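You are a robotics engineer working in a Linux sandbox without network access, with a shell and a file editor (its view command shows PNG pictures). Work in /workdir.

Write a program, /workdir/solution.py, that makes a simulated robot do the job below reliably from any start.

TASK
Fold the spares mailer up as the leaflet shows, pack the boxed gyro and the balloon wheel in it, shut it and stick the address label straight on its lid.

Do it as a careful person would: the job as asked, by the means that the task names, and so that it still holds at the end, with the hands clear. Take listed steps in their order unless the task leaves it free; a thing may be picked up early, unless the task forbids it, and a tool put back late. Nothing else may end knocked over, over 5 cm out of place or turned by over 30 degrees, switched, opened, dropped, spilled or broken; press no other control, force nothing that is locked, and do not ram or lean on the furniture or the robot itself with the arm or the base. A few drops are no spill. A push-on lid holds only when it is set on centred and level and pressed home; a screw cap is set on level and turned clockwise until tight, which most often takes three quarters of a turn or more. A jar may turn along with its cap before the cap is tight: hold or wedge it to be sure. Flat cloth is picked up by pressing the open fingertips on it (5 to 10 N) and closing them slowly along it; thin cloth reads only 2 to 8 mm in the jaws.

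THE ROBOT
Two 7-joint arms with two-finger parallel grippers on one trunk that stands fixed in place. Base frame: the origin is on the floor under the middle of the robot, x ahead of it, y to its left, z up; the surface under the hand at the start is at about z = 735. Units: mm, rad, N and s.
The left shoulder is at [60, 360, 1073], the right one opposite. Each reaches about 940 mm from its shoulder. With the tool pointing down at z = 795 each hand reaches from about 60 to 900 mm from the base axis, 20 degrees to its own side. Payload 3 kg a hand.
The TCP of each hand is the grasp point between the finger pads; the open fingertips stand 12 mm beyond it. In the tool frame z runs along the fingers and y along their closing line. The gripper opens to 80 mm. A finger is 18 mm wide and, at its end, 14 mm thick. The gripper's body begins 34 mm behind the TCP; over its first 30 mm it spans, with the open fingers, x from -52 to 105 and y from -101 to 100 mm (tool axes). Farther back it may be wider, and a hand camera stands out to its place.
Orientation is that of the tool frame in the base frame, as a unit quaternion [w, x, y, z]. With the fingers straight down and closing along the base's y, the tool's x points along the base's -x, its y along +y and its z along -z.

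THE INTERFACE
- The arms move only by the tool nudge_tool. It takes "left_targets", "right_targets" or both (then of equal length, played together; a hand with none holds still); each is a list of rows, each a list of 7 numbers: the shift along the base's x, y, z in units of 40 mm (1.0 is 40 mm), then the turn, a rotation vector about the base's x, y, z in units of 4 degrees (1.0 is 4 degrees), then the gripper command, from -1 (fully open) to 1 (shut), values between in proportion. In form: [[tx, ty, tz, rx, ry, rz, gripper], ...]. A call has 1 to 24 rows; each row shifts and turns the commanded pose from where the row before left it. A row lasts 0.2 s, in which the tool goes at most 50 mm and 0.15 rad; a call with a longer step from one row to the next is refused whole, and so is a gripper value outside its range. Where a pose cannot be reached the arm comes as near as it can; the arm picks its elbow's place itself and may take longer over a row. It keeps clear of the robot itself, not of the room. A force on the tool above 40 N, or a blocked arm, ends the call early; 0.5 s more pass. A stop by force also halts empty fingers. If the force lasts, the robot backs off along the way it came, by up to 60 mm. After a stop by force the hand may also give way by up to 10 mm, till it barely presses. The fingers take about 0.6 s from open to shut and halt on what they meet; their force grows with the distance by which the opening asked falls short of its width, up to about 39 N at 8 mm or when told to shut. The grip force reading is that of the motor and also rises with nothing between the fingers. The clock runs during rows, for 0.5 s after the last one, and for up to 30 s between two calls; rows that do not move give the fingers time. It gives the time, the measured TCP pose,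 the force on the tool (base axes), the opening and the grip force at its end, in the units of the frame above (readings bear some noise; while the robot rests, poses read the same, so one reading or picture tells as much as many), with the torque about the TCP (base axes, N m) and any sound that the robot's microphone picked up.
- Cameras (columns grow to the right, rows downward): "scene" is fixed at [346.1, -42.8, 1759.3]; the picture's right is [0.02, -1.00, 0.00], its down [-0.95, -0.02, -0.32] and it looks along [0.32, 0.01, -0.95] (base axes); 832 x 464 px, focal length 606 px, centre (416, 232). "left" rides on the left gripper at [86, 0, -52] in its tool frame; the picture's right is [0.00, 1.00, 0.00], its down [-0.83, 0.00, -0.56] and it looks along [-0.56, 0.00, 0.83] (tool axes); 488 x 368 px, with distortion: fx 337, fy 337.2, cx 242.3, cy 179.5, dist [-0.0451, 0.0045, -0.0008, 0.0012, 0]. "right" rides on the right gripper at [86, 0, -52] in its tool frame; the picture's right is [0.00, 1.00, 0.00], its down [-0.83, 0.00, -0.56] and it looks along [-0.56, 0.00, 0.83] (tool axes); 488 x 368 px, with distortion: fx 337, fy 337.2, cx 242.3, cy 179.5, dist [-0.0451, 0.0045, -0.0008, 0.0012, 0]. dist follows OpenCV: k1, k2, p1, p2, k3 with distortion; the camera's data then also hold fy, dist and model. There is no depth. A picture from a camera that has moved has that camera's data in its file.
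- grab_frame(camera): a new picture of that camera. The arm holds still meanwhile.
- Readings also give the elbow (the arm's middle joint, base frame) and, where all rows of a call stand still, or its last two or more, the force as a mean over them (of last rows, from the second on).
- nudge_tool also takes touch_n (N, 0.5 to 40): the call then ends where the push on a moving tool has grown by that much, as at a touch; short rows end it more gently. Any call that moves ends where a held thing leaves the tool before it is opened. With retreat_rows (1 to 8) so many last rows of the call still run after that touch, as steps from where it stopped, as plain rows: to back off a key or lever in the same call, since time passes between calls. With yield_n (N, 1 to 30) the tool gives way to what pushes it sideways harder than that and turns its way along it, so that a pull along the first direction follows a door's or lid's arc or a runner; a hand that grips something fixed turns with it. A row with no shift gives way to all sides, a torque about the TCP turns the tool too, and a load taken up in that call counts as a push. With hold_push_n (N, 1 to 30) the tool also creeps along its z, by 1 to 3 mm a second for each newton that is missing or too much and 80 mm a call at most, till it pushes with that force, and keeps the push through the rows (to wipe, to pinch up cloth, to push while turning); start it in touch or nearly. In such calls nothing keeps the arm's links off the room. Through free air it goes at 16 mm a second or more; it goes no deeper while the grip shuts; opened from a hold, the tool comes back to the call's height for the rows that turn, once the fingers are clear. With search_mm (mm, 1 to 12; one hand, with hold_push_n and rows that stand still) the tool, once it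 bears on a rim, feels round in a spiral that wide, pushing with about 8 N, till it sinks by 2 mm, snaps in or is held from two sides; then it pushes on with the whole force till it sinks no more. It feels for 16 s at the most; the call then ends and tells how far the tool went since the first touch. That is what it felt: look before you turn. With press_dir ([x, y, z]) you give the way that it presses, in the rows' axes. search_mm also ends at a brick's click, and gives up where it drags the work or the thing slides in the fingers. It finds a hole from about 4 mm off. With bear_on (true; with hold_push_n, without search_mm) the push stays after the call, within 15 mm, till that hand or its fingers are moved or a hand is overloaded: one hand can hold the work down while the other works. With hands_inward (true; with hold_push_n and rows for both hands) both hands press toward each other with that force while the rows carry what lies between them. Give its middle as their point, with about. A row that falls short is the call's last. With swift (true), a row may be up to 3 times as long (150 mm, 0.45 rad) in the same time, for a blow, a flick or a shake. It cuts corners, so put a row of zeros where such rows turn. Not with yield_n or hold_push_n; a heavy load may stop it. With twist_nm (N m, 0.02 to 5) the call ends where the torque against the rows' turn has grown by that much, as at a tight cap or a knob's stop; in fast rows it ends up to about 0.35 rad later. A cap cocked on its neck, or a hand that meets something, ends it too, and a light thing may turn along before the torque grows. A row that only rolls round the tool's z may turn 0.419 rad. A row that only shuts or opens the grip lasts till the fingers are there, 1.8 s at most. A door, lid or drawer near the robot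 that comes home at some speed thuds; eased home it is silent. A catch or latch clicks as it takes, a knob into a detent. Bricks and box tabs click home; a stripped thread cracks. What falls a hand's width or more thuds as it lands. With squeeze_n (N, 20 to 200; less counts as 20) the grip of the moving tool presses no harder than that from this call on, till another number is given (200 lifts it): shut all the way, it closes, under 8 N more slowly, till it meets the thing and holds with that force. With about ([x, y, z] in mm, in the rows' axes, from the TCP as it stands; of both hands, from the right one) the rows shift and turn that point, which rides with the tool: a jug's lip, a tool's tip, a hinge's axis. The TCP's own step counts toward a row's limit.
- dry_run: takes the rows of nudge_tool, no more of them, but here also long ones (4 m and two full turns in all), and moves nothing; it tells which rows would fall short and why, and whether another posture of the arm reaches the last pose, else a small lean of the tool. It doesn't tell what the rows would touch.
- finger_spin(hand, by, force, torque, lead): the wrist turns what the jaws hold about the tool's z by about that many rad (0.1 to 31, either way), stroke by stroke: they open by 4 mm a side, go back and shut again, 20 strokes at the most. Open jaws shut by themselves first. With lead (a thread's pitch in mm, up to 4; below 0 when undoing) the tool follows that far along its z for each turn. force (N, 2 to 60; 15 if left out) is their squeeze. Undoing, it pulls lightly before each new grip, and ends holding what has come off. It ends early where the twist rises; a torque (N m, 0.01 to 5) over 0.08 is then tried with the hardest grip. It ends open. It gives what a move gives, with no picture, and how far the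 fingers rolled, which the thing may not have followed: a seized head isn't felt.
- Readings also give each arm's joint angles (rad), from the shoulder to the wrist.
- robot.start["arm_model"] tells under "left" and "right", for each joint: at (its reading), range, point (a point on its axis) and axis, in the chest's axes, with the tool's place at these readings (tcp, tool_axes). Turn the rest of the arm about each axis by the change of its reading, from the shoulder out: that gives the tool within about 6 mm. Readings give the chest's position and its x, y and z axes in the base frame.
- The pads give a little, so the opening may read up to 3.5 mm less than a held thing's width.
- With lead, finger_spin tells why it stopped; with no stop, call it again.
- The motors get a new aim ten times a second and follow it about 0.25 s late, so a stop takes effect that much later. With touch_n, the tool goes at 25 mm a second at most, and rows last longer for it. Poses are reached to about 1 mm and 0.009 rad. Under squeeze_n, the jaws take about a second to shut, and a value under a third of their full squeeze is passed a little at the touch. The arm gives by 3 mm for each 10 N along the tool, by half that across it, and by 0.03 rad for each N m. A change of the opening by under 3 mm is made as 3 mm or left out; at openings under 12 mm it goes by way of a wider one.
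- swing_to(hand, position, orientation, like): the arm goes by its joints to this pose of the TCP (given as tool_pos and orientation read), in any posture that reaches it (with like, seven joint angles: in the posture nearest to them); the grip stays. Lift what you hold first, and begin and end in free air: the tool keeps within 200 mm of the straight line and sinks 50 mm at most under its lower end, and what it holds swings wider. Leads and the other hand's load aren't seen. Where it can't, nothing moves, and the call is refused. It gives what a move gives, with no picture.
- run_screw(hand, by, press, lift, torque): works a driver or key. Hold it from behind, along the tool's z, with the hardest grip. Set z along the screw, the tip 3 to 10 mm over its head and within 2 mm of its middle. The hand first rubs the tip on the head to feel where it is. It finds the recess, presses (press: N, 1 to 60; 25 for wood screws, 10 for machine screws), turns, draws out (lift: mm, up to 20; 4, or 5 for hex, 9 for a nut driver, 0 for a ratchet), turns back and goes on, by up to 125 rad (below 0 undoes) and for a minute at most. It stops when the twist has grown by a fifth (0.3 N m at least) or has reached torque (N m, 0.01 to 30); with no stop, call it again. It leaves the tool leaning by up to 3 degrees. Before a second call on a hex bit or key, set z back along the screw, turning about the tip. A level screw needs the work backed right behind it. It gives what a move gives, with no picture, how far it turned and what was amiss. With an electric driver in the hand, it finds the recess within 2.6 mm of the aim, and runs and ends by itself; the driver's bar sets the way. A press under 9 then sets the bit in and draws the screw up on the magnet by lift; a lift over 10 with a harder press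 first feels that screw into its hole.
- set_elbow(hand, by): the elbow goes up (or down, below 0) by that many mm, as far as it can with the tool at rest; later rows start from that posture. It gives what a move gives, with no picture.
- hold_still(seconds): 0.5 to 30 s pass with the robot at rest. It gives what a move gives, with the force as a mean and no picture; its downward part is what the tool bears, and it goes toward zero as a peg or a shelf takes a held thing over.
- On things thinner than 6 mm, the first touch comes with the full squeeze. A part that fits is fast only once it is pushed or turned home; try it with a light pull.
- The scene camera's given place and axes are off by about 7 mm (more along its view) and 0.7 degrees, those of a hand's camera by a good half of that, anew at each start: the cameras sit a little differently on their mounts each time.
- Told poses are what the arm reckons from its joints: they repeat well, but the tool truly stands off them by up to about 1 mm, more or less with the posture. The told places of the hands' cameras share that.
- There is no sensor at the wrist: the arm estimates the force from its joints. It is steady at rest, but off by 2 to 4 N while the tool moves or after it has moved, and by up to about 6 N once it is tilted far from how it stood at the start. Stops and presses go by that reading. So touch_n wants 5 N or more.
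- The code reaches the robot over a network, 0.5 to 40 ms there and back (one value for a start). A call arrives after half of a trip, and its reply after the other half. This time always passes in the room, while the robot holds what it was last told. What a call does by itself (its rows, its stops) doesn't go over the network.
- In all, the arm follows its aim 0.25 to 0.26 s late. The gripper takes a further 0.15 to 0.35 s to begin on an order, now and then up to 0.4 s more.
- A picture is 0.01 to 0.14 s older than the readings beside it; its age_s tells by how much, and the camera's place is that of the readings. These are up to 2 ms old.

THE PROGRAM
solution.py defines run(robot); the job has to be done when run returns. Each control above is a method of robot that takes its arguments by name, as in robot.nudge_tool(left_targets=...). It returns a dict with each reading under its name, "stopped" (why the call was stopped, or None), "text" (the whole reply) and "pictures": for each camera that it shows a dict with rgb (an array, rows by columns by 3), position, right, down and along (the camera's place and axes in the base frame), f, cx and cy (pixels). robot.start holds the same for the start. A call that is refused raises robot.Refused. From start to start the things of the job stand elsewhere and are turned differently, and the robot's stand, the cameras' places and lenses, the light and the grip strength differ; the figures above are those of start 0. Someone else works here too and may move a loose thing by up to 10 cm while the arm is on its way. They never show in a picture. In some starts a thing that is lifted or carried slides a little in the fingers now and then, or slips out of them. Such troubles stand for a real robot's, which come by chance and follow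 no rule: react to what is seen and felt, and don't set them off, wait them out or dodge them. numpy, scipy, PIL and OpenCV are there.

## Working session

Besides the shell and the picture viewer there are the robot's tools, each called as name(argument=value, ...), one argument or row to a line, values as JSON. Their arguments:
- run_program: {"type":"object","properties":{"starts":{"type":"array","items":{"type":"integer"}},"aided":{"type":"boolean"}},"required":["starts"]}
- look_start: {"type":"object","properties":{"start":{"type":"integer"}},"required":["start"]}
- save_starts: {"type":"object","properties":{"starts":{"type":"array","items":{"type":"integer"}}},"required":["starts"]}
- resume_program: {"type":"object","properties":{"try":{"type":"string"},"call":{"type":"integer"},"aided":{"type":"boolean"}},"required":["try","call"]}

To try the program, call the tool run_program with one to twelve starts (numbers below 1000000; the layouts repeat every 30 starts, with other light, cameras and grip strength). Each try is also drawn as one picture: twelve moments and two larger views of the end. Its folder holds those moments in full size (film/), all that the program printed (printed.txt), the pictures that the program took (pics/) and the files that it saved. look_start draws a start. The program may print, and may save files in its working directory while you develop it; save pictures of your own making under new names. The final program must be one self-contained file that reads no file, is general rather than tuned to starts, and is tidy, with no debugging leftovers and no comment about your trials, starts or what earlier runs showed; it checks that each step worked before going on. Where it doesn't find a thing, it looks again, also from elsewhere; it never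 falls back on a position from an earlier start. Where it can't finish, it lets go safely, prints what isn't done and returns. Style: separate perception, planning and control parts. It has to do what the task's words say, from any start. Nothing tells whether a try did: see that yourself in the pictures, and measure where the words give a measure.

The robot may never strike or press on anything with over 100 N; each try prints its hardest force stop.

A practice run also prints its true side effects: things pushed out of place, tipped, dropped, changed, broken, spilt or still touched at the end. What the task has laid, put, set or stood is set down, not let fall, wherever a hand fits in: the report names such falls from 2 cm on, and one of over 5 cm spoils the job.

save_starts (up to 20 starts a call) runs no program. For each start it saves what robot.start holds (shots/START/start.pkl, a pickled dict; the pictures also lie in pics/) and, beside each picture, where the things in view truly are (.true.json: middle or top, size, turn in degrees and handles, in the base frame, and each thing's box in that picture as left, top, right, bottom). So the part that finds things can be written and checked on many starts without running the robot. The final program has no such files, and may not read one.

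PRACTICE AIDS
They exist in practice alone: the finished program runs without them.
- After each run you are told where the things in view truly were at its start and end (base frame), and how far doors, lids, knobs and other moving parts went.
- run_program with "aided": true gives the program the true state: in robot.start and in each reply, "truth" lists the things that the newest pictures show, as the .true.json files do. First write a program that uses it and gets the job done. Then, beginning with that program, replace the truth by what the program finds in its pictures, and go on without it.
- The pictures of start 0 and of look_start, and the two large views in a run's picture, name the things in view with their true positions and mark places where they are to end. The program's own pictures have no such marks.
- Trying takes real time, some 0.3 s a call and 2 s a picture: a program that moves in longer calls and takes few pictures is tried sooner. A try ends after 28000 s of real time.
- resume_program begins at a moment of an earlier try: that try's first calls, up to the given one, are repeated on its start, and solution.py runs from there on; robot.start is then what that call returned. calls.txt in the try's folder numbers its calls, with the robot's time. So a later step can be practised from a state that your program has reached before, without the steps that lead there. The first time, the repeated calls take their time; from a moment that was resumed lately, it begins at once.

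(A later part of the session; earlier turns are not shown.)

```bash
cd /workdir; for r in 027 034 045 046 050 051; do d=$(ls -d runs/${r}* | head -1); echo "== $d"; cut -c1-190 $d/printed.txt | head -60; done
```

```text
== runs/027_start0
hold t19 [586, -6, 749] y0 t0 |  | l F[1, 0, 2] e[-1, 0, 1] r F[-6, -1, 14] e[0, 0, 7] 
lift20 t22 [591, -4, 765] y-2 t15 | B=12 F=4 lid=3 | l F[-1, 0, 1] e[-1, 0, 1] r F[-2, 2, 14] e[2, 1, 8] 
lift80 t23 [633, -4, 806] y-4 t73 | B=71 F=4 lid=3 | l F[-1, -1, 1] e[-2, 0, 2] r F[2, 3, 12] e[3, 0, 8] 
top t24 [655, -5, 805] y-4 t96 | B=96 F=4 | l F[-1, 1, 3] e[-1, 0, 2] r F[3, 3, 11] e[3, 0, 7] 
dwell t30 [654, -5, 805] y-4 t96 | B=96 F=4 | l F[-1, 1, 2] e[-1, 0, 1] r F[1, 1, 11] e[2, 0, 7] 
back t32 [612, -2, 792] y-4 t50 | B=50 | l F[1, 0, 1] e[-1, 0, 2] r F[0, 1, 11] e[2, 0, 7] 
down t39 [590, -2, 748] y-4 t0 | B=47 | l F[0, 0, 0] e[-1, 0, 2] r F[-1, 0, 1] e[-1, 0, 1] 
flat t41 [590, -2, 748] y-4 t0 | B=47 | l F[0, 0, 0] e[-1, 0, 1] r F[0, 0, 0] e[-1, 0, 1] 
hold t45 [590, -2, 748] y-4 t0 | B=47 | l F[-2, 4, 18] e[0, 0, 9] r F[-2, 0, 0] e[0, 0, 2] 
b150 t46 [590, -2, 748] y-4 t0 | B=55 | l F[-2, 4, 18] e[0, 0, 9] r F[0, 0, 1] e[-1, 0, 1] 
b90 t48 [590, -2, 748] y-4 t0 | B=90 RBe=2 | l F[-1, 4, 18] e[0, 0, 9] r F[2, 1, 1] e[0, 0, 2] 
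b120 t50 [590, -2, 749] y-4 t0 | B=117 RBe=4 | l F[0, 5, 19] e[0, 0, 9] r F[4, -1, 3] e[1, -1, 3] 
top t51 [590, -2, 748] y-4 t0 | B=129 lid=-14 | l F[-1, 5, 18] e[0, 0, 9] r F[9, 0, 9] e[5, -1, 7] 
dwell t58 [590, -3, 748] y-4 t0 | B=129 lid=-14 | l F[-2, 5, 18] e[-1, 0, 9] r F[8, 0, 10] e[4, -1, 7] 
free t60 [590, -3, 748] y-4 t0 | B=72 | l F[-1, 4, 18] e[0, -1, 9] r F[-1, 1, 0] e[0, 0, 0] 
swap t68 [588, -2, 748] y-4 t0 | B=72 | l F[0, 0, 2] e[-2, 0, 1] r F[-1, -1, 1] e[0, 1, 2] 
hold t71 [589, -2, 748] y-4 t0 | B=72 | l F[0, 0, 1] e[-2, 0, 1] r F[-4, -1, 14] e[1, 1, 9] 
f90 t77 [598, -2, 749] y-7 t1 | B=71 F=75 | l F[-4, 1, 1] e[-2, 0, 1] r F[3, 1, 14] e[4, 2, 9] 
ftop t79 [603, -3, 748] y-9 t0 | B=70 F=120 | l F[-4, 0, 6] e[-1, -1, 4] r F[2, 0, 15] e[3, 2, 9] 
dwell t85 [603, -3, 748] y-9 t0 | B=70 F=121 | l F[-3, 0, 6] e[-1, -1, 3] r F[2, 0, 14] e[3, 2, 9] 
ffree t87 [603, -3, 748] y-8 t0 | B=70 F=70 | l F[1, 0, 0] e[-1, 0, 0] r F[2, 1, 14] e[3, 2, 9] 
fe t91 [602, -3, 748] y-8 t0 | F=73 LFe=130 | l F[0, 1, 0] e[-1, 1, 1] r F[2, 1, 14] e[3, 1, 9] 
fe free t96 [602, -3, 748] y-8 t0 | LFe=72 | l F[0, 0, 0] e[-2, 0, 1] r F[2, 0, 14] e[3, 1, 9] 
be in t98 [604, -6, 748] y-10 t0 | LBe=5 | l F[3, 11, 4] e[1, 6, 2] r F[-1, -4, 14] e[3, 0, 9] 
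be t100 [606, -7, 748] y-11 t0 | LBe=124 LFe=72 | l F[0, 2, 4] e[-1, 0, 0] r F[-1, -4, 14] e[3, 0, 9] 
be free t105 [606, -6, 748] y-10 t0 | LBe=68 LFe=72 | l F[2, 0, 1] e[-2, -1, 1] r F[0, -4, 14] e[3, 0, 9] 
== runs/034_start0
hold t45 [590, -2, 748] y-4 t0 | B=47 | l F[-4, 6, 26] e[0, 0, 11] r F[-1, 0, 0] e[0, 0, 0] 
b90 t48 [590, -2, 748] y-4 t0 | B=89 RBe=2 | l F[-2, 5, 26] e[0, 0, 11] r F[2, 0, 0] e[1, 0, 0] 
b135 t50 [590, -2, 748] y-4 t0 | B=130 lid=-9 | l F[-3, 4, 26] e[0, 0, 11] r F[5, -5, 5] e[4, -2, 3] 
b145 t52 [590, -2, 748] y-4 t0 | B=136 lid=-17 RBe=-2 | l F[-2, 5, 26] e[0, 0, 11] r F[7, -4, 9] e[5, -2, 5] 
b150 t55 [590, -2, 748] y-4 t0 | B=138 lid=-20 RBe=-6 | l F[-3, 5, 26] e[0, 0, 11] r F[7, -7, 13] e[6, -2, 7] 
b155 t57 [590, -2, 748] y-4 t0 | B=140 lid=-24 RBe=-12 | l F[-3, 5, 26] e[0, 0, 11] r F[7, -6, 16] e[6, -2, 9] 
b160 t60 [590, -2, 748] y-4 t0 | B=144 lid=-31 RBe=-22 | l F[-3, 6, 25] e[0, 0, 11] r F[5, -6, 20] e[6, -2, 10] 
b165 t62 [590, -2, 748] y-4 t0 | B=148 lid=-36 RBe=-30 | l F[-3, 6, 25] e[0, 0, 11] r F[4, -7, 22] e[6, -2, 11] 
b170 t65 [590, -2, 748] y-4 t0 | B=154 lid=-46 RBe=-54 | l F[-3, 5, 25] e[0, 0, 11] r F[1, -7, 23] e[5, -1, 11] 
dwell t74 [590, -2, 748] y-4 t0 | B=155 lid=-48 RBe=-59 | l F[-3, 5, 25] e[0, 0, 11] r F[1, -7, 22] e[4, -2, 10] 
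free t79 [590, -2, 748] y-4 t0 | B=90 LBe=-33 lid=-23 RBe=-25 | l F[-3, 4, 25] e[0, 0, 11] r F[-1, 0, 0] e[0, 1, 0] 
swap t87 [589, -1, 748] y-4 t0 | lid=-23 RBe=-25 | l F[0, -1, 2] e[0, 0, 0] r F[-1, 0, 0] e[1, 0, 1] 
hold t90 [589, -1, 748] y-4 t0 | B=89 RBe=-25 | l F[0, 0, 1] e[0, 0, 0] r F[-8, -5, 26] e[2, -1, 12] 
f70 t94 [598, 0, 751] y-6 t2 | B=89 F=59 RBe=-25 Ro=2 | l F[-4, 2, -1] e[-1, 1, 0] r F[2, -2, 25] e[6, 0, 13] 
pinch t96 [593, 1, 748] y-5 t0 | F=88 LBe=-33 RBe=-25 | l F[4, -3, 0] e[2, -1, 2] r F[-1, 1, 25] e[5, 2, 13] 
press t97 [593, 1, 748] y-5 t0 | F=88 LBe=-33 RBe=-25 | l F[3, 0, 10] e[3, -1, 6] r F[-1, 1, 25] e[5, 2, 13] 
up t101 [594, 2, 749] y-4 t0 | B=88 F=89 LBe=-33 | l F[1, 0, 11] e[3, -1, 6] r F[0, -1, -1] e[1, 0, 1] 
STOPPED stopped in row 14 (right hand): the force on the tool passed its limit at 40 N (the readin
stop left p [543.1  80.6 792.3] err [ 3.9 -1.1  5.8] aerr 1.0 F [-0.2, -1.1, 2.4] w 2.9 q [0.049, 0.571, 0.438, 2.159, -0.513, 0.494, -0.759]
stop right p [ 642.3 -201.2  810.1] err [ -6.3 -47.9  30.5] aerr 3.7 F [-1.9, 2.4, 5.0] w 49.7 q [-0.74, 0.894, 0.897, 2.086, -0.489, 0.407, -1.564]
ERR t104 [595, 2, 749] y-4 t0 | F=88 LBe=-33 RBe=-25 | l F[0, -1, 2] e[4, -1, 6] r F[-2, 2, 5] e[-6, -48, 30] 
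== runs/045_start0
pinch 9.0 t174 [594, 1, 749] y-4 t0 | B=87 F=88 RFe=90 Ri=109 Ro=90 Rt=71 | l F[1, -1, 0] e[0, 0, 0] r F[0, -2, 6] e[1, 0, 2] 
press t175 [594, 1, 749] y-4 t0 | B=87 F=88 RFe=90 Ri=109 Ro=90 Rt=71 | l F[2, -1, 0] e[0, 0, 0] r F[-8, -5, 27] e[1, 0, 12] 
open t177 [593, 0, 749] y-4 t0 | B=87 F=88 RFe=90 Ri=104 Ro=90 Rt=75 | l F[0, 0, 2] e[0, 0, 0] r F[-1, -1, -1] e[2, 0, 12] 
home t179 [593, 0, 749] y-4 t0 | B=88 F=89 RFe=90 Ri=90 Ro=90 Rt=90 | l F[2, -2, 0] e[0, 0, 0] r F[-8, 0, 28] e[1, 2, 12] 
up t180 [593, 0, 749] y-4 t0 | B=88 F=89 lid=-23 RFe=90 Ri=90 Ro=90 Rt=90 | l F[0, 0, 0] e[0, 0, 0] r F[0, -1, 1] e[0, 0, 0] 
take f t186 [593, 1, 749] y-3 t0 | B=88 F=90 LBe=-33 RFe=90 Ri=90 Ro=90 Rt=90 | l F[3, 0, 0] e[0, 0, 0] r F[-3, 0, 2] e[0, 0, -1] 
moved t191 [593, -22, 748] y-4 t0 | B=88 F=91 RFe=90 Ri=90 Ro=90 Rt=90 | l F[2, 0, 0] e[0, 0, 0] r F[-4, -1, 11] e[1, 0, 3] 
be1 in t193 [593, -22, 748] y-4 t0 | F=91 LBe=-32 RFe=90 Ri=90 Ro=90 Rt=90 | l F[1, 0, 1] e[0, 0, 0] r F[-3, 1, 10] e[1, 0, 3] 
be1 t195 [592, -21, 748] y-3 t0 | F=91 LBe=52 RFe=90 Ri=90 Ro=90 Rt=90 | l F[2, 0, 0] e[0, 0, 1] r F[-1, 0, 8] e[1, 0, 3] 
be in t200 [593, -21, 749] y-4 t0 | B=89 F=91 LBe=19 RFe=90 Ri=90 Ro=90 Rt=90 | l F[1, 0, 3] e[0, 0, 0] r F[0, 0, 9] e[1, 0, 3] 
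be100 t203 [594, -21, 748] y-4 t0 | F=91 LBe=105 RFe=90 Ri=90 Ro=90 Rt=90 | l F[-2, 1, 2] e[1, -1, 1] r F[-2, -1, 10] e[2, 0, 3] 
STOPPED stopped in row 2 (left hand): the arm was blocked (arm near the other 
stop left p [607.4 117.  779.3] err [-21.2  31.6  11. ] aerr 0.5 F [0.2, -0.2, 2.5] w 79.6 q [0.78, 0.653, -0.272, 2.204, 0.391, -0.044, 0.129]
stop right p [533.1 -86.2 790. ] err [ 1.5 -0.3  3.5] aerr 0.5 F [0.0, -0.1, 0.9] w 2.2 q [0.883, 0.534, -0.332, 2.182, 0.38, 0.504, -1.244]
ERR t204 [594, -22, 749] y-4 t0 | F=91 LBe=106 RFe=90 Ri=90 Ro=90 Rt=90 | l F[0, 0, 2] e[-21, 32, 11] r F[0, 0, 1] e[2, 0, 4] 
== runs/046_start0
elbow right [225.0, -402.0, 1352.0] [-0.684, 0.38, 1.063, 2.203, -0.466, 0.803, 0.747] 186.9 None
take f t192 [593, 1, 749] y-4 t0 | B=88 F=90 LBe=-32 RFe=90 Ri=90 Ro=90 Rt=90 | l F[2, 0, 2] e[0, 0, 0] r F[-3, 0, 0] e[0, -1, 0] 
   elbows [([293.1, 316.0, 1297.9], [0.035, 0.574, 0.45, 2.154, -0.508, 0.517, -0.763]), ([335.9, -404.1, 1241.0], [-0.4, 0.864, 0.941, 2.079, -1.019, 0.794, -0.304])]
elbow left [236.1, 411.1, 1342.9] [-0.658, 0.415, 0.963, 2.19, -0.496, 0.775, -1.005] 197.7 None
moved t200 [593, -21, 748] y-4 t0 | B=88 F=91 lid=-23 RFe=90 Ri=90 Ro=90 Rt=90 | l F[0, 0, 1] e[0, 0, 0] r F[-4, -2, 12] e[1, 0, 3] 
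be1 in t202 [593, -21, 749] y-4 t0 | F=91 LBe=-32 RFe=90 Ri=90 Ro=90 Rt=90 | l F[2, 0, 1] e[1, 1, 0] r F[-1, 2, 10] e[1, 0, 3] 
be1 t204 [592, -21, 749] y-4 t0 | F=91 LBe=50 RFe=90 Ri=90 Ro=90 Rt=90 | l F[1, 0, 1] e[1, 1, 1] r F[0, 0, 10] e[1, 0, 3] 
be in t209 [593, -21, 749] y-4 t0 | B=89 F=91 LBe=18 RFe=90 Ri=90 Ro=90 Rt=90 | l F[1, 1, 2] e[0, 0, 1] r F[0, -1, 11] e[1, 0, 3] 
be100 t211 [593, -21, 748] y-4 t0 | F=91 LBe=104 RFe=90 Ri=90 Ro=90 Rt=90 | l F[1, 2, 3] e[0, 0, 0] r F[1, -1, 10] e[1, 0, 3] 
be t213 [594, -22, 749] y-5 t0 | F=91 LBe=158 RFe=90 Ri=90 Ro=90 Rt=90 | l F[0, 1, 1] e[0, -1, 0] r F[0, 0, 9] e[1, 0, 3] 
dwell t220 [594, -22, 748] y-5 t0 | F=91 LBe=158 RFe=90 Ri=90 Ro=90 Rt=90 | l F[0, 1, 1] e[0, -1, 0] r F[-1, -3, 12] e[1, 0, 3] 
be free t222 [594, -22, 748] y-5 t0 | B=90 F=91 LBe=93 RFe=90 Ri=90 Ro=90 Rt=90 | l F[1, 0, 1] e[1, -1, 0] r F[0, 0, 9] e[1, 0, 3] 
fe t229 [595, -24, 748] y-6 t0 | B=90 F=91 LBe=93 LFe=166 RFe=90 Ri=90 Ro=90 Rt=90 | l F[0, 0, -1] e[1, -1, 1] r F[0, -5, 11] e[2, -2, 4] 
dwell t235 [595, -24, 748] y-5 t0 | B=90 F=91 LBe=93 LFe=165 RFe=90 Ri=90 Ro=90 Rt=90 | l F[0, 0, -1] e[1, -1, 0] r F[0, -4, 11] e[1, -2, 4] 
fe free t237 [595, -23, 748] y-5 t0 | B=90 F=91 LBe=93 LFe=97 RFe=90 Ri=90 Ro=90 Rt=90 | l F[0, -1, 1] e[1, -1, 0] r F[0, -4, 11] e[1, -1, 4] 
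   elbows [([242.0, 219.9, 1306.1], [0.785, 0.536, -0.37, 2.251, 0.461, 0.281, -0.031]), ([331.1, -418.1, 1245.9], [-0.456, 0.848, 0.946, 2.117, -1.026, 0.78, -0.318])]
nudged t242 [594, -23, 748] y-5 t0 | B=91 F=91 LBe=94 LFe=97 RFe=90 Ri=90 Ro=90 Rt=89 | l F[-1, 0, 2] e[0, -2, 0] r F[1, -3, 11] e[1, -1, 4] 
off t244 [594, -23, 748] y-5 t0 | F=91 LBe=93 LFe=97 lid=-23 RFe=90 Ri=90 Ro=90 Rt=89 | l F[0, 0, 0] e[0, -1, 0] r F[0, -3, 11] e[1, -1, 4] 
w52 t253 [594, -24, 748] y-5 t0 | F=91 LBe=93 LFe=97 Li=47 Lo=12 Lt=18 RFe=90 Ri=90 Ro=90 Rt=89 | l F[0, 3, 1] e[2, -1, 1] r F[0, -6, 11] e[1, -2, 3] 
w90 t259 [594, -23, 748] y-5 t0 | F=91 LBe=93 LFe=97 Li=33 Lo=74 Lt=12 RFe=90 Ri=90 Ro=90 Rt=89 | l F[0, 2, 0] e[1, -2, 0] r F[0, -5, 11] e[1, -2, 4] 
   elbows [([262.0, 280.1, 1316.9], [0.393, 0.473, -0.042, 2.086, 0.815, 0.611, -0.407]), ([331.1, -418.2, 1246.2], [-0.456, 0.846, 0.946, 2.119, -1.023, 0.78, -0.319])]
r180 t262 [594, -23, 748] y-5 t0 | F=91 LBe=93 LFe=97 Li=78 Lo=90 Lt=20 RFe=90 Ri=90 Ro=90 Rt=89 | l F[0, 0, 3] e[1, -1, 0] r F[1, -3, 10] e[1, -1, 4] 
r240 t263 [594, -24, 748] y-5 t0 | B=91 F=91 LBe=93 LFe=93 Li=133 Lo=90 Lt=16 RFe=90 Ri=90 Ro=90 Rt=89 | l F[0, 2, 4] e[1, -1, 0] r F[0, -7, 10] e[1, -2, 3] 
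pinch 8.6 t268 [594, -22, 749] y-5 t0 | F=91 LBe=90 LFe=90 Li=122 Lo=90 Lt=57 RFe=90 Ri=90 Ro=90 Rt=89 | l F[0, 1, 0] e[1, 0, 0] r F[1, -1, 10] e[2, 0, 4] 
press t270 [594, -22, 748] y-5 t0 | F=91 LBe=90 LFe=90 Li=121 Lo=90 Lt=58 RFe=90 Ri=90 Ro=90 Rt=89 | l F[-7, 4, 20] e[1, 0, 8] r F[2, -1, 9] e[2, -1, 4] 
open t272 [594, -22, 748] y-5 t0 | F=91 LBe=90 LFe=90 Li=117 Lo=89 Lt=47 RFe=90 Ri=90 Ro=90 Rt=89 | l F[0, -1, 1] e[1, 0, 9] r F[1, -1, 10] e[2, -1, 4] 
home t274 [594, -22, 748] y-5 t0 | B=91 F=91 LBe=90 LFe=90 Li=76 Lo=89 Lt=89 RFe=90 Ri=90 Ro=90 Rt=89 | l F[-12, 2, 29] e[2, -3, 13] r F[2, 0, 8] e[2, -1, 4] 
up t275 [594, -22, 749] y-4 t0 | F=91 LBe=89 LFe=89 Li=73 Lo=52 Lt=45 RFe=90 Ri=90 Ro=90 Rt=89 | l F[1, 0, 1] e[1, -1, -1] r F[0, 1, 10] e[1, 0, 4] 
   elbows [([237.1, 197.9, 1294.0], [0.871, 0.585, -0.387, 1.969, 0.346, 0.648, 0.194]), ([331.0, -417.1, 1246.0], [-0.452, 0.846, 0.944, 2.117, -1.025, 0.78, -0.319])]
== runs/050_start0
pinch w9.7 z22.6 outer=90.6 wall=50.1 inner=126.5 l F[0, 2, 0] e[0, 1, -1] r F[0, 0, 9] e[0, 2, 0]
v 95.72775952652445
crease w35.6 z13.5 outer=88.3 wall=74.6 inner=84.6 l F[-5, -4, 20] e[0, -3, 8] r F[1, 2, 8] e[0, 2, 0]
o10 w35.6 z13.3 outer=88.7 wall=79.4 inner=85.3 l F[-2, -5, 17] e[1, -2, 7] r F[0, 1, 8] e[0, 2, 0]
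o6 w36.4 z13.6 outer=88.9 wall=81.1 inner=86.4 l F[-3, -4, 16] e[1, -3, 7] r F[1, 2, 8] e[0, 2, 0]
o3 w36.7 z14.3 outer=89.5 wall=77.2 inner=91.9 l F[-3, -6, 16] e[1, -4, 7] r F[1, 2, 8] e[0, 2, 0]
o1 w36.7 z15.1 outer=90.0 wall=74.2 inner=96.0 l F[-3, -6, 15] e[1, -4, 7] r F[0, 1, 9] e[0, 2, 0]
o-1 w36.7 z15.5 outer=90.3 wall=71.5 inner=100.4 l F[-3, -6, 14] e[1, -5, 7] r F[1, 2, 8] e[0, 2, 0]
o-3 w36.7 z16.2 outer=89.9 wall=70.5 inner=103.5 l F[-2, -5, 15] e[1, -5, 7] r F[1, 2, 8] e[0, 2, 0]
o-5 w36.7 z16.3 outer=89.7 wall=69.7 inner=106.3 l F[-2, -7, 17] e[1, -4, 7] r F[0, 2, 9] e[0, 2, 0]
home w35.6 z15.9 outer=89.6 wall=70.6 inner=105.4 l F[-8, -2, 29] e[1, -4, 13] r F[2, 2, 8] e[0, 2, 0]
up t280 [593, -21, 748] y-4 t0 | B=91 F=91 LFe=90 Li=74 Lo=51 Lt=42 lid=-23 Ri=90 Ro=90 Rt=89 | l F[-1, 0, 0] e[0, 0, -2] r F[0, 0, 9] e[0, 2, 0] 
== runs/051_start0
o-6 w36.7 z17.1 outer=90.0 wall=69.2 inner=108.0 l F[-2, -5, 16] e[1, -5, 7] r F[1, 2, 8] e[0, 0, 0] [-0.35, -0.18, -0.18]
o-8 w36.7 z17.4 outer=90.2 wall=69.0 inner=109.0 l F[-4, -6, 18] e[1, -5, 7] r F[1, 3, 8] e[0, 0, 0] [-0.38, -0.35, -0.14]
o-9 w36.4 z17.0 outer=89.7 wall=78.8 inner=101.6 l F[-2, -9, 12] e[1, -5, 6] r F[0, 1, 8] e[0, 0, 0] [-0.1, -0.25, -0.13]
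o-11 w36.7 z17.2 outer=90.1 wall=80.4 inner=100.0 l F[-4, -8, 12] e[1, -6, 6] r F[1, 3, 8] e[0, 0, 0] [-0.46, -0.4, -0.02]
o-12 w37.1 z17.4 outer=89.8 wall=80.4 inner=100.0 l F[-1, -10, 12] e[1, -7, 6] r F[1, 3, 8] e[0, 0, 0] [-0.42, -0.24, 0.02]
o-14 w37.1 z17.4 outer=89.7 wall=80.5 inner=99.9 l F[-1, -12, 10] e[0, -7, 5] r F[1, 6, 8] e[0, 1, 0] [-0.34, 0.02, 0.02]
o-16 w37.1 z17.5 outer=89.7 wall=80.5 inner=99.9 l F[-2, -13, 10] e[0, -8, 5] r F[1, 6, 8] e[0, 2, 0] [-0.39, -0.11, -0.04]
back w35.6 z15.0 outer=89.5 wall=80.5 inner=98.7 l F[-1, -9, 12] e[0, -5, 7] r F[2, 6, 7] e[0, 2, 0] [0.29, -0.07, 0.01]
home w35.6 z13.8 outer=89.5 wall=89.0 inner=91.4 l F[-5, -6, 24] e[1, -5, 11] r F[3, 7, 6] e[0, 2, 0] [0.07, -0.05, -0.05]
up t288 [593, -20, 749] y-4 t0 | B=91 F=91 LFe=90 Li=91 Lo=90 Lt=88 lid=-23 Ri=90 Ro=90 Rt=89 | l F[0, -1, 1] e[0, 0, -1] r F[1, 3, 8] e[0, 0, 0] 
```

```bash
cd /workdir; for r in 052 053 054; do d=$(ls -d runs/${r}* | head -1); echo "== $d"; grep -v elbows $d/printed.txt | sed -E 's/(L|R)(Be|Fe|i|o|t)=[0-9-]+ ?//g' | cut -c1-170 | head -60; done; cat dev/model.py
```

```text
== runs/052_start0
left F t291 [592, -20, 748] y-4 t0 | B=91 F=91 lid=-23 | l F[0, 1, 0] e[0, 0, 0] r F[-1, 0, 0] e[-1, -1, -4] 
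boxed gyro 44.3 17.8
down 44.3 t309 [592, -20, 748] y-4 t0 | B=91 F=91 lid=-23 | l F[0, -1, 1] e[0, 0, 0] r F[-1, -1, 1] e[-1, -2, -4] 
{'name': 'boxed gyro', 'centre': [588.0, -57.0, 758.0], 'size': [75.0, 45.0, 17.0], 'yaw': 176.0, 'tilt': 0, 'foot_top_z': [750.0, 767.0]}
balloon wheel 49.7 17.2
down 49.7 t324 [592, -20, 748] y-4 t0 | B=91 F=91 lid=-23 | l F[0, -1, 0] e[0, 1, 0] r F[0, 0, 1] e[-1, -2, -4] 
{'name': 'balloon wheel', 'centre': [595.0, 15.0, 758.0], 'size': [52.0, 52.0, 17.0], 'yaw': -171.0, 'tilt': 0, 'foot_top_z': [750.0, 767.0]}
packed t327 [592, -20, 748] y-4 t0 | B=91 F=91 lid=-23 | l F[-1, -2, 0] e[0, 0, -1] r F[0, 0, 1] e[0, -2, -4] 
tuck 2.5 t333 [600, -21, 748] y-4 t0 | B=90 lid=-18 tuck flap=17 | l F[2, 1, 0] e[-1, 0, -1] r F[-1, 0, 4] e[0, -1, -2] 
upright t334 [589, -20, 750] y-4 t1 | B=91 lid=-10 tuck flap=7 | l F[1, 0, 0] e[-1, 0, -1] r F[0, -1, 0] e[-1, -1, -4] 
behind t336 [588, -20, 750] y-4 t1 | B=91 lid=-10 tuck flap=7 | l F[1, 1, 1] e[0, 0, 0] r F[0, 0, 0] e[-1, -1, -4] 
w100 t338 [583, -24, 750] y-3 t1 | B=91 Lw=98 lid=-12 tuck flap=9 | l F[2, 3, 0] e[-1, 0, 0] r F[0, -3, 0] e[0, -2, -4] 
w160 t340 [592, -21, 750] y-4 t1 | B=91 F=91 Lw=154 lid=-8 tuck flap=6 | l F[0, 3, -1] e[-1, 0, 0] r F[0, -2, 0] e[0, -2, -4] 
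pinched 5.8 t341 [593, -22, 750] y-4 t1 | B=91 F=91 Lw=172 lid=-7 tuck flap=5 | l F[0, 3, 1] e[-1, 1, 0] r F[1, -2, 1] e[0, -2, -4] 
== runs/053_start0
down t345 [596, -24, 748] y-1 t0 | B=91 F=91 Lw=172 lid=-7 tuck flap=5 | l F[1, 3, 11] e[1, -1, 5] r F[0, -1, 1] e[0, 0, 0] 
behind t348 [596, -24, 748] y-1 t0 | B=91 Lw=172 lid=-7 tuck flap=5 | l F[1, 1, 12] e[1, -1, 5] r F[-1, 1, 1] e[0, 0, 0] 
w100 t351 [595, -24, 748] y-2 t0 | B=91 Lw=172 lid=-7 Rw=101 tuck flap=5 | l F[1, 3, 11] e[1, -1, 5] r F[-1, -1, 2] e[0, 0, 0] 
w160 t353 [595, -24, 748] y-2 t0 | B=91 Lw=172 lid=-7 Rw=153 tuck flap=5 | l F[1, 4, 11] e[1, -1, 5] r F[0, -2, 0] e[0, 0, 0] 
pinched 6.5 t354 [592, -22, 749] y-4 t0 | B=91 Lw=172 lid=-7 Rw=172 tuck flap=5 | l F[-2, 3, 12] e[0, -1, 4] r F[2, -4, 2] e[0, 0, 0] 
left wing t362 [595, -24, 748] y-2 t0 | B=91 Lw=172 lid=-7 Rw=102 tuck flap=5 | l F[2, 1, 12] e[1, -2, 4] r F[0, 1, 3] e[-1, 1, 0] 
behind tuck t366 [595, -24, 748] y-2 t0 | B=91 F=91 Lw=172 lid=-7 Rw=102 tuck flap=5 | l F[2, 1, 13] e[1, -2, 4] r F[-1, 0, 0] e[0, 0, 1] 
t112 t369 [595, -24, 749] y-2 t0 | B=91 Lw=172 lid=-5 Rw=102 tuck flap=107 | l F[-2, 2, 12] e[0, -2, 5] r F[0, -1, 4] e[0, 2, 3] 
V t370 [597, -25, 748] y-1 t0 | B=91 Lw=172 lid=-5 Rw=102 tuck flap=107 | l F[-4, 2, 12] e[-1, -1, 4] r F[4, 0, 5] e[1, 1, 3] 
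left wing t374 [597, -25, 748] y-1 t0 | B=91 Lw=104 lid=-4 Rw=102 tuck flap=107 | l F[1, -1, 1] e[0, 0, 0] r F[-1, -1, 4] e[0, 1, 2] 
side t378 [597, -25, 749] y-1 t0 | B=91 F=90 Lw=104 lid=-3 Rw=102 tuck flap=108 | l F[-4, 3, 16] e[1, 0, 7] r F[-1, -2, 2] e[-1, 1, 1] 
a85 t379 [597, -25, 749] y-1 t0 | B=91 F=90 Lw=104 lid=7 Rw=102 tuck flap=106 | l F[-3, 2, 14] e[1, 0, 7] r F[0, 0, 3] e[0, 1, 2] 
a75 t380 [597, -25, 749] y-1 t0 | B=91 F=90 Lw=103 lid=17 Rw=102 tuck flap=105 | l F[-3, 3, 16] e[1, 0, 7] r F[-1, -1, 4] e[0, 1, 2] 
a65 t381 [597, -25, 748] y-1 t0 | B=91 F=90 Lw=103 lid=27 Rw=102 tuck flap=104 | l F[-2, 2, 14] e[1, 0, 7] r F[0, -1, 3] e[-1, 1, 2] 
a55 t383 [597, -25, 748] y-1 t0 | B=91 F=90 Lw=103 lid=36 Rw=101 tuck flap=103 | l F[-2, 2, 15] e[1, 0, 7] r F[1, -2, 3] e[-1, 0, 1] 
a47 t384 [597, -25, 748] y-1 t0 | B=91 F=90 Lw=103 lid=45 Rw=101 tuck flap=102 | l F[-2, 2, 16] e[2, 0, 7] r F[-1, -1, 4] e[-1, 1, 1] 
a40 t385 [597, -25, 748] y-1 t0 | F=90 Lw=103 lid=51 Rw=101 tuck flap=101 | l F[-1, 2, 14] e[2, 0, 7] r F[-1, -1, 2] e[-1, 1, 2] 
a34 t386 [597, -25, 748] y-1 t0 | F=90 Lw=103 lid=57 Rw=101 tuck flap=100 | l F[-2, 3, 16] e[2, 0, 7] r F[-3, -2, 4] e[-1, 1, 2] 
a29 t387 [598, -25, 748] y-1 t0 | F=90 Lw=103 lid=62 Rw=101 tuck flap=100 | l F[-1, 2, 15] e[2, 0, 7] r F[-4, -2, 6] e[-1, 1, 2] 
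a25 t388 [598, -25, 748] y-1 t0 | F=91 Lw=103 lid=64 Rw=101 tuck flap=97 | l F[-1, 2, 14] e[2, 0, 7] r F[-3, -1, 4] e[-1, 1, 2] 
a21 t390 [598, -25, 748] y-1 t0 | F=91 Lw=103 lid=67 Rw=101 tuck flap=96 | l F[0, 2, 13] e[2, 0, 7] r F[-3, -3, 6] e[-1, 1, 3] 
== runs/054_start0
a85 t379 [597, -25, 749] y-1 t0 | B=91 F=90 Lw=104 lid=4 Rw=102 tuck flap=110 | l F[-3, 3, 15] e[0, 0, 0] r F[-1, 1, 4] e[0, 1, 1] 
a65 t380 [597, -25, 748] y-1 t0 | B=91 F=90 Lw=103 lid=23 Rw=102 tuck flap=110 | l F[-3, 2, 15] e[0, 0, 0] r F[-1, -1, 2] e[0, 0, 0] 
a47 t382 [597, -25, 748] y-1 t0 | F=90 Lw=103 lid=41 Rw=101 tuck flap=114 | l F[-3, 2, 15] e[0, 0, 0] r F[-1, -1, 5] e[0, 0, 0] 
a40 t383 [598, -25, 748] y-1 t0 | F=90 Lw=103 lid=48 Rw=101 tuck flap=115 | l F[-2, 2, 14] e[0, 0, 0] r F[-3, -3, 7] e[0, 0, 1] 
a34 t384 [599, -26, 749] y-1 t0 | F=90 Lw=103 lid=56 Rw=101 tuck flap=116 | l F[-1, 2, 14] e[0, 0, 0] r F[-4, -2, 7] e[0, 0, 0] 
a29 t385 [599, -26, 748] y0 t0 | F=90 Lw=103 lid=60 Rw=101 tuck flap=112 | l F[-1, 2, 14] e[0, 0, 0] r F[-3, -2, 6] e[0, -1, 0] 
STOPPED stopped in row 1 (right hand): the held thing left the tool; the comma
a25 t387 [601, -26, 748] y0 t0 | F=90 Lw=103 lid=65 Rw=101 tuck flap=111 | l F[2, 0, 3] e[0, 0, 0] r F[-2, -2, 3] e[0, 0, 0] 
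a21 t388 [601, -26, 748] y0 t0 | F=90 Lw=103 lid=68 Rw=101 tuck flap=108 | l F[2, 0, 4] e[0, 0, 0] r F[-1, -2, 3] e[0, 0, 0] 
open t389 [591, -27, 748] y-5 t0 | F=89 Lw=103 lid=65 Rw=101 tuck flap=103 | l F[2, 0, 3] e[0, 0, 0] r F[1, -2, 3] e[0, 0, 0] 
a15 t390 [589, -28, 748] y-5 t0 | F=89 Lw=103 lid=71 Rw=101 tuck flap=102 | l F[1, 0, 3] e[0, 0, 0] r F[1, -2, 3] e[0, 0, 1] 
a10 t391 [589, -28, 748] y-5 t0 | F=89 Lw=103 lid=77 Rw=101 tuck flap=100 | l F[2, 0, 3] e[0, 0, -1] r F[-1, 0, 3] e[0, 0, 0] 
a5 t392 [589, -28, 748] y-5 t0 | F=89 Lw=103 lid=83 Rw=101 tuck flap=96 | l F[1, 0, 3] e[0, 0, -1] r F[-2, -1, 3] e[0, 0, 0] 
a0 t393 [589, -28, 748] y-5 t0 | F=89 Lw=103 lid=89 Rw=101 tuck flap=90 | l F[1, 0, 3] e[0, 0, -1] r F[-1, -1, 3] e[0, 0, 0] 
a-3 t394 [589, -28, 748] y-5 t0 | F=89 Lw=103 lid=91 Rw=101 tuck flap=88 | l F[2, 0, 2] e[0, 0, -1] r F[-3, -2, 7] e[0, 0, 2] 
released t400 [589, -28, 748] y-5 t0 | F=89 Lw=103 lid=91 Rw=101 tuck flap=88 | l F[1, 0, 2] e[0, 0, -1] r F[1, -1, 1] e[0, 0, 0] 
rest t404 [589, -28, 748] y-5 t0 | F=89 Lw=103 lid=91 Rw=101 tuck flap=88 | l F[1, 0, 2] e[0, 0, -1] r F[0, -1, 1] e[0, 0, 0] 
free t407 [589, -28, 748] y-5 t0 | B=91 F=89 Lw=103 lid=91 tuck flap=88 | l F[1, 1, 0] e[1, 0, -1] r F[-2, 0, 0] e[-1, 0, 0] 
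import numpy as np, cv2, pickle, math
from scipy.spatial import ConvexHull, cKDTree
from scipy.spatial.transform import Rotation as Rot
from lib0 import Rx,Ry,Rz,DOWN,rv
AM=pickle.load(open('/workdir/shots/0/start.pkl','rb'))['arm_model']
CH=np.array([0,0,1073.])
def fk(h,q):
    m=AM[h];R=np.eye(3);t=np.zeros(3);ax=[];pt=[]
    for i in range(7):
        a=np.array(m['axis'][i]);a=a/np.linalg.norm(a);p=np.array(m['point'][i])
        ax.append(R@a);pt.append(R@p+t+CH)
        Q=Rot.from_rotvec(a*(q[i]-m['at'][i])).as_matrix()
        t=R@(p-Q@p)+t;R=R@Q
    return R@np.array(m['tcp'])+t+CH,R@np.array(m['tool_axes']).T,np.array(ax),np.array(pt)
def ik(h,p,R,q=None,it=60):
    m=AM[h];lo,hi=np.array(m['range']).T;q=np.array(m['at'] if q is None else q,float)
    for k in range(it):
        P,Q,ax,pt=fk(h,q)
        e=np.r_[(p-P)/300,Rot.from_matrix(R@Q.T).as_rotvec()]
        J=np.r_[np.cross(ax,P-pt).T/300,ax.T]
        Ji=J.T@np.linalg.inv(J@J.T+1e-3*np.eye(6))
        g=-0.1*np.array([0,0,1,0,0,0,0])*q+0.3*(np.maximum(0,lo+0.3-q)-np.maximum(0,q-hi+0.3))
        d=Ji@e+(np.eye(7)-Ji@J)@g*(k<it-8)
        q=np.clip(q+d*min(1,0.3/(np.abs(d).max()+1e-9)),lo,hi)
    P,Q,ax,pt=fk(h,q)
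    return q,np.linalg.norm(p-P)+300*Rot.from_matrix(R@Q.T).magnitude(),np.minimum(q-lo,hi-q)
def box(x,y,z): return np.array([[a,b,c] for a in x for b in y for c in z],float)
def cyl(a,b,r,n=12):
    a,b=np.array(a,float),np.array(b,float);d=(b-a)/np.linalg.norm(b-a);e=np.cross(d,[0.3,0.5,0.8]);e/=np.linalg.norm(e);f=np.cross(d,e)
    return np.array([c+r*(e*math.cos(t)+f*math.sin(t)) for c in (a,b) for t in np.arange(n)*2*math.pi/n])
def hand_parts(g):
    P={}
    for s,n in ((1,'+'),(-1,'-')):
        o=g/2
        P['tip'+n]=box((-9,9),(s*o,s*(o+14)),(-6,12))
        P['fin'+n]=np.r_[box((-9,9),(s*(o+9),s*(o+14)),(-6,)),box((-11,11),(s*(o+10),s*(o+26)),(-23,-34))]
    P['body']=np.r_[box((-19,19),(-95,95),(-34,)),box((-23,23),(-101,101),(-46,-100)),box((-31,31),(-35,35),(-75,-100)),box((-20,20),(-92,92),(-112,))]
    P['block']=box((-52,-28),(-18,18),(-83,-45))
    P['cam']=np.array([[x,y,z] for x,z in ((94,-47),(111,-68),(92,-81),(73,-61)) for y in (-14,14)],float)
    P['brk']=cyl((25,0,-94),(85,0,-70),5,6)
    P['l7']=cyl((0,0,-100),(0,0,-200),45)
    P['grip']=box((-25,25),(30,92),(-160,-112))
    P['cable']=box((-8,8),(-100,-40),(-128,-100))
    return P
def hand(p,R,g,h=None,q=None):
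    P={k:v@R.T+p for k,v in hand_parts(g).items()}
    if h is not None:
        _,_,ax,pt=fk(h,q)
        w=pt[5];top=p-R[:,2]*210
        P['l6']=cyl(p-R[:,2]*200,p-R[:,2]*262,48)
        P['wrist']=cyl(w-ax[5]*50,w+ax[5]*50,52)
        d=(pt[4]-pt[3]);P['fore']=cyl(w,pt[3],55)
    return P
def extr(poly): return np.array([[u,v,z] for u,v in poly for z in (-1.5,1.5)],float)
def mir(poly): return poly+[(u,-v) for u,v in poly[::-1]]
def hinge(pv,ax,a):
    R=rv(ax,a) if abs(a)>1e-9 else np.eye(3);pv=np.array(pv,float);T=np.eye(4);T[:3,:3]=R;T[:3,3]=pv-R@pv;return T
def mailer(**a):
    g=lambda k:a.get(k,0);T={'base':hinge((56.5,0,0),(0,1,0),g('pitch'))@hinge((0,98*np.sign(g('roll')),0),(-1,0,0),g('roll'))};S={'base':mir([(-56.5,98),(56.5,98)])}
    T['F']=T['base']@hinge((-56.5,0,0),(0,1,0),g('F'));S['F']=mir([(-56.5,96),(-114,96)])
    T['B']=T['base']@hinge((56.5,0,0),(0,-1,0),g('B'));S['B']=mir([(56.5,96),(114,96)])
    T['lid']=T['B']@hinge((114,0,0),(0,-1,0),g('lid'));S['lid']=mir([(114,87),(224,87)])
    T['tuck']=T['lid']@hinge((224,0,0),(0,-1,0),g('tuck'));S['tuck']=mir([(224,83),(260,83),(272,77),(278,62)])
    for s,n in ((1,'L'),(-1,'R')):
        H=lambda v,k:hinge((0,s*v,0),(s,0,0),g(n+k))
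        for w,t in (('F',-1),('B',1)):
            T[n+w+'e']=T[w]@H(95,w+'e');S[n+w+'e']=[(t*u,s*v) for u,v in ((59,95),(59,145),(63,149),(97,149),(111,125),(113,95))]
        T[n+'o']=T['base']@H(98,'o');S[n+'o']=[(-58,s*98),(58,s*98),(58,s*156),(-58,s*156)]
        T[n+'t']=T[n+'o']@H(156,'t');S[n+'t']=[(-54,s*156),(54,s*156),(54,s*163),(-54,s*163)]
        T[n+'i']=T[n+'t']@H(163,'i');S[n+'i']=[(-54,s*163),(54,s*163),(51,s*220),(-51,s*220)]
        T[n+'w']=T['lid']@H(87,'w');S[n+'w']=[(u,s*v) for u,v in ((117,87),(120,101),(130,114),(145,127),(164,137),(197,137),(217,87))]
    return {k:extr(S[k])@T[k][:3,:3].T+T[k][:3,3] for k in S},T
def room(du=0):
    return {'board':box((-117+du,283+du),(-450,450),(-13.5,-1.5)),'table':box((-127+du,500),(-600,600),(-40,-13.5)),
            'feeder':box((65+du,183+du),(-405,-285),(-1.5,73.5)),'label':box((41+du,131+du),(-378,-312),(73.4,74))}
def gap(A,B):
    """separating-axis clearance of two convex point sets (lower bound; negative = overlap)"""
    if (A.min(0)-B.max(0)).max()>25 or (B.min(0)-A.max(0)).max()>25: return 25
    D=(A[:,None]-B[None]).reshape(-1,3);return float(ConvexHull(D).equations[:,3].max())
def clear(A,B,lim=8,skip=()):
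    out=[(round(gap(a,b),1),i,j) for i,a in A.items() for j,b in B.items() if not any((i.startswith(s) and j==t) for s,t in skip)]
    return sorted(o for o in out if o[0]<lim)
def draw(groups,view,size=(520,420),scale=1.1,centre=(0,0,70)):
    az,el=view;a,e=math.radians(az),math.radians(el)
    d=np.array([math.cos(a)*math.cos(e),math.sin(a)*math.cos(e),-math.sin(e)]);r=np.array([math.sin(a),-math.cos(a),0]);dn=np.cross(d,r)
    W,H=size;im=np.full((H,W,3),255,np.uint8);Z=np.full((H,W),1e9);ID=np.zeros((H,W),int);k=0
    for P,col in groups:
        for V in P.values():
            k+=1;S=(V-centre)@np.array([r,dn,d]).T*scale+[W/2,H/2,0];hl=ConvexHull(S)
            for tri,eq in zip(hl.simplices,hl.equations):
                if eq[2]>-1e-3: continue
                m=np.zeros((H,W),np.uint8);cv2.fillConvexPoly(m,np.round(S[tri,:2]*8).astype(np.int32),1,8,3);y,x=np.nonzero(m)
                z=np.clip(-(eq[0]*x+eq[1]*y+eq[3])/eq[2],S[tri,2].min(),S[tri,2].max());ok=z<Z[y,x]
                Z[y[ok],x[ok]]=z[ok];ID[y[ok],x[ok]]=k;im[y[ok],x[ok]]=np.array(col)*(0.65-0.3*eq[2]-0.12*eq[1]).clip(0,1)
    im[1:,1:][(ID[1:,1:]!=ID[:-1,1:])|(ID[1:,1:]!=ID[1:,:-1])]=0
    return im
```

```bash
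cd /workdir; python3 dev/mont.py tmp/a.png 3 1.0 runs/059_start22/pics/003_left.png runs/059_start22/pics/004_right.png runs/059_start22/pics/008_left.png runs/059_start22/pics/009_right.png runs/059_start9/pics/008_left.png runs/059_start9/pics/009_right.png; cat dev/mont.py
```

```text
import sys,cv2,numpy as np
# usage: mont.py out cols scale files...
out,cols,sc=sys.argv[1],int(sys.argv[2]),float(sys.argv[3])
ims=[]
for f in sys.argv[4:]:
    im=cv2.imread(f); im=cv2.resize(im,None,fx=sc,fy=sc,interpolation=cv2.INTER_CUBIC if sc>1 else cv2.INTER_AREA)
    cv2.putText(im,f.split('/')[-1][:-4],(5,18),0,0.6,(0,255,255),2); ims.append(im)
H=max(i.shape[0] for i in ims);W=max(i.shape[1] for i in ims)
ims=[np.pad(i,((0,H-i.shape[0]),(0,W-i.shape[1]),(0,0))) for i in ims]
while len(ims)%cols: ims.append(ims[0]*0)
cv2.imwrite(out,np.vstack([np.hstack(ims[i:i+cols]) for i in range(0,len(ims),cols)]))
```

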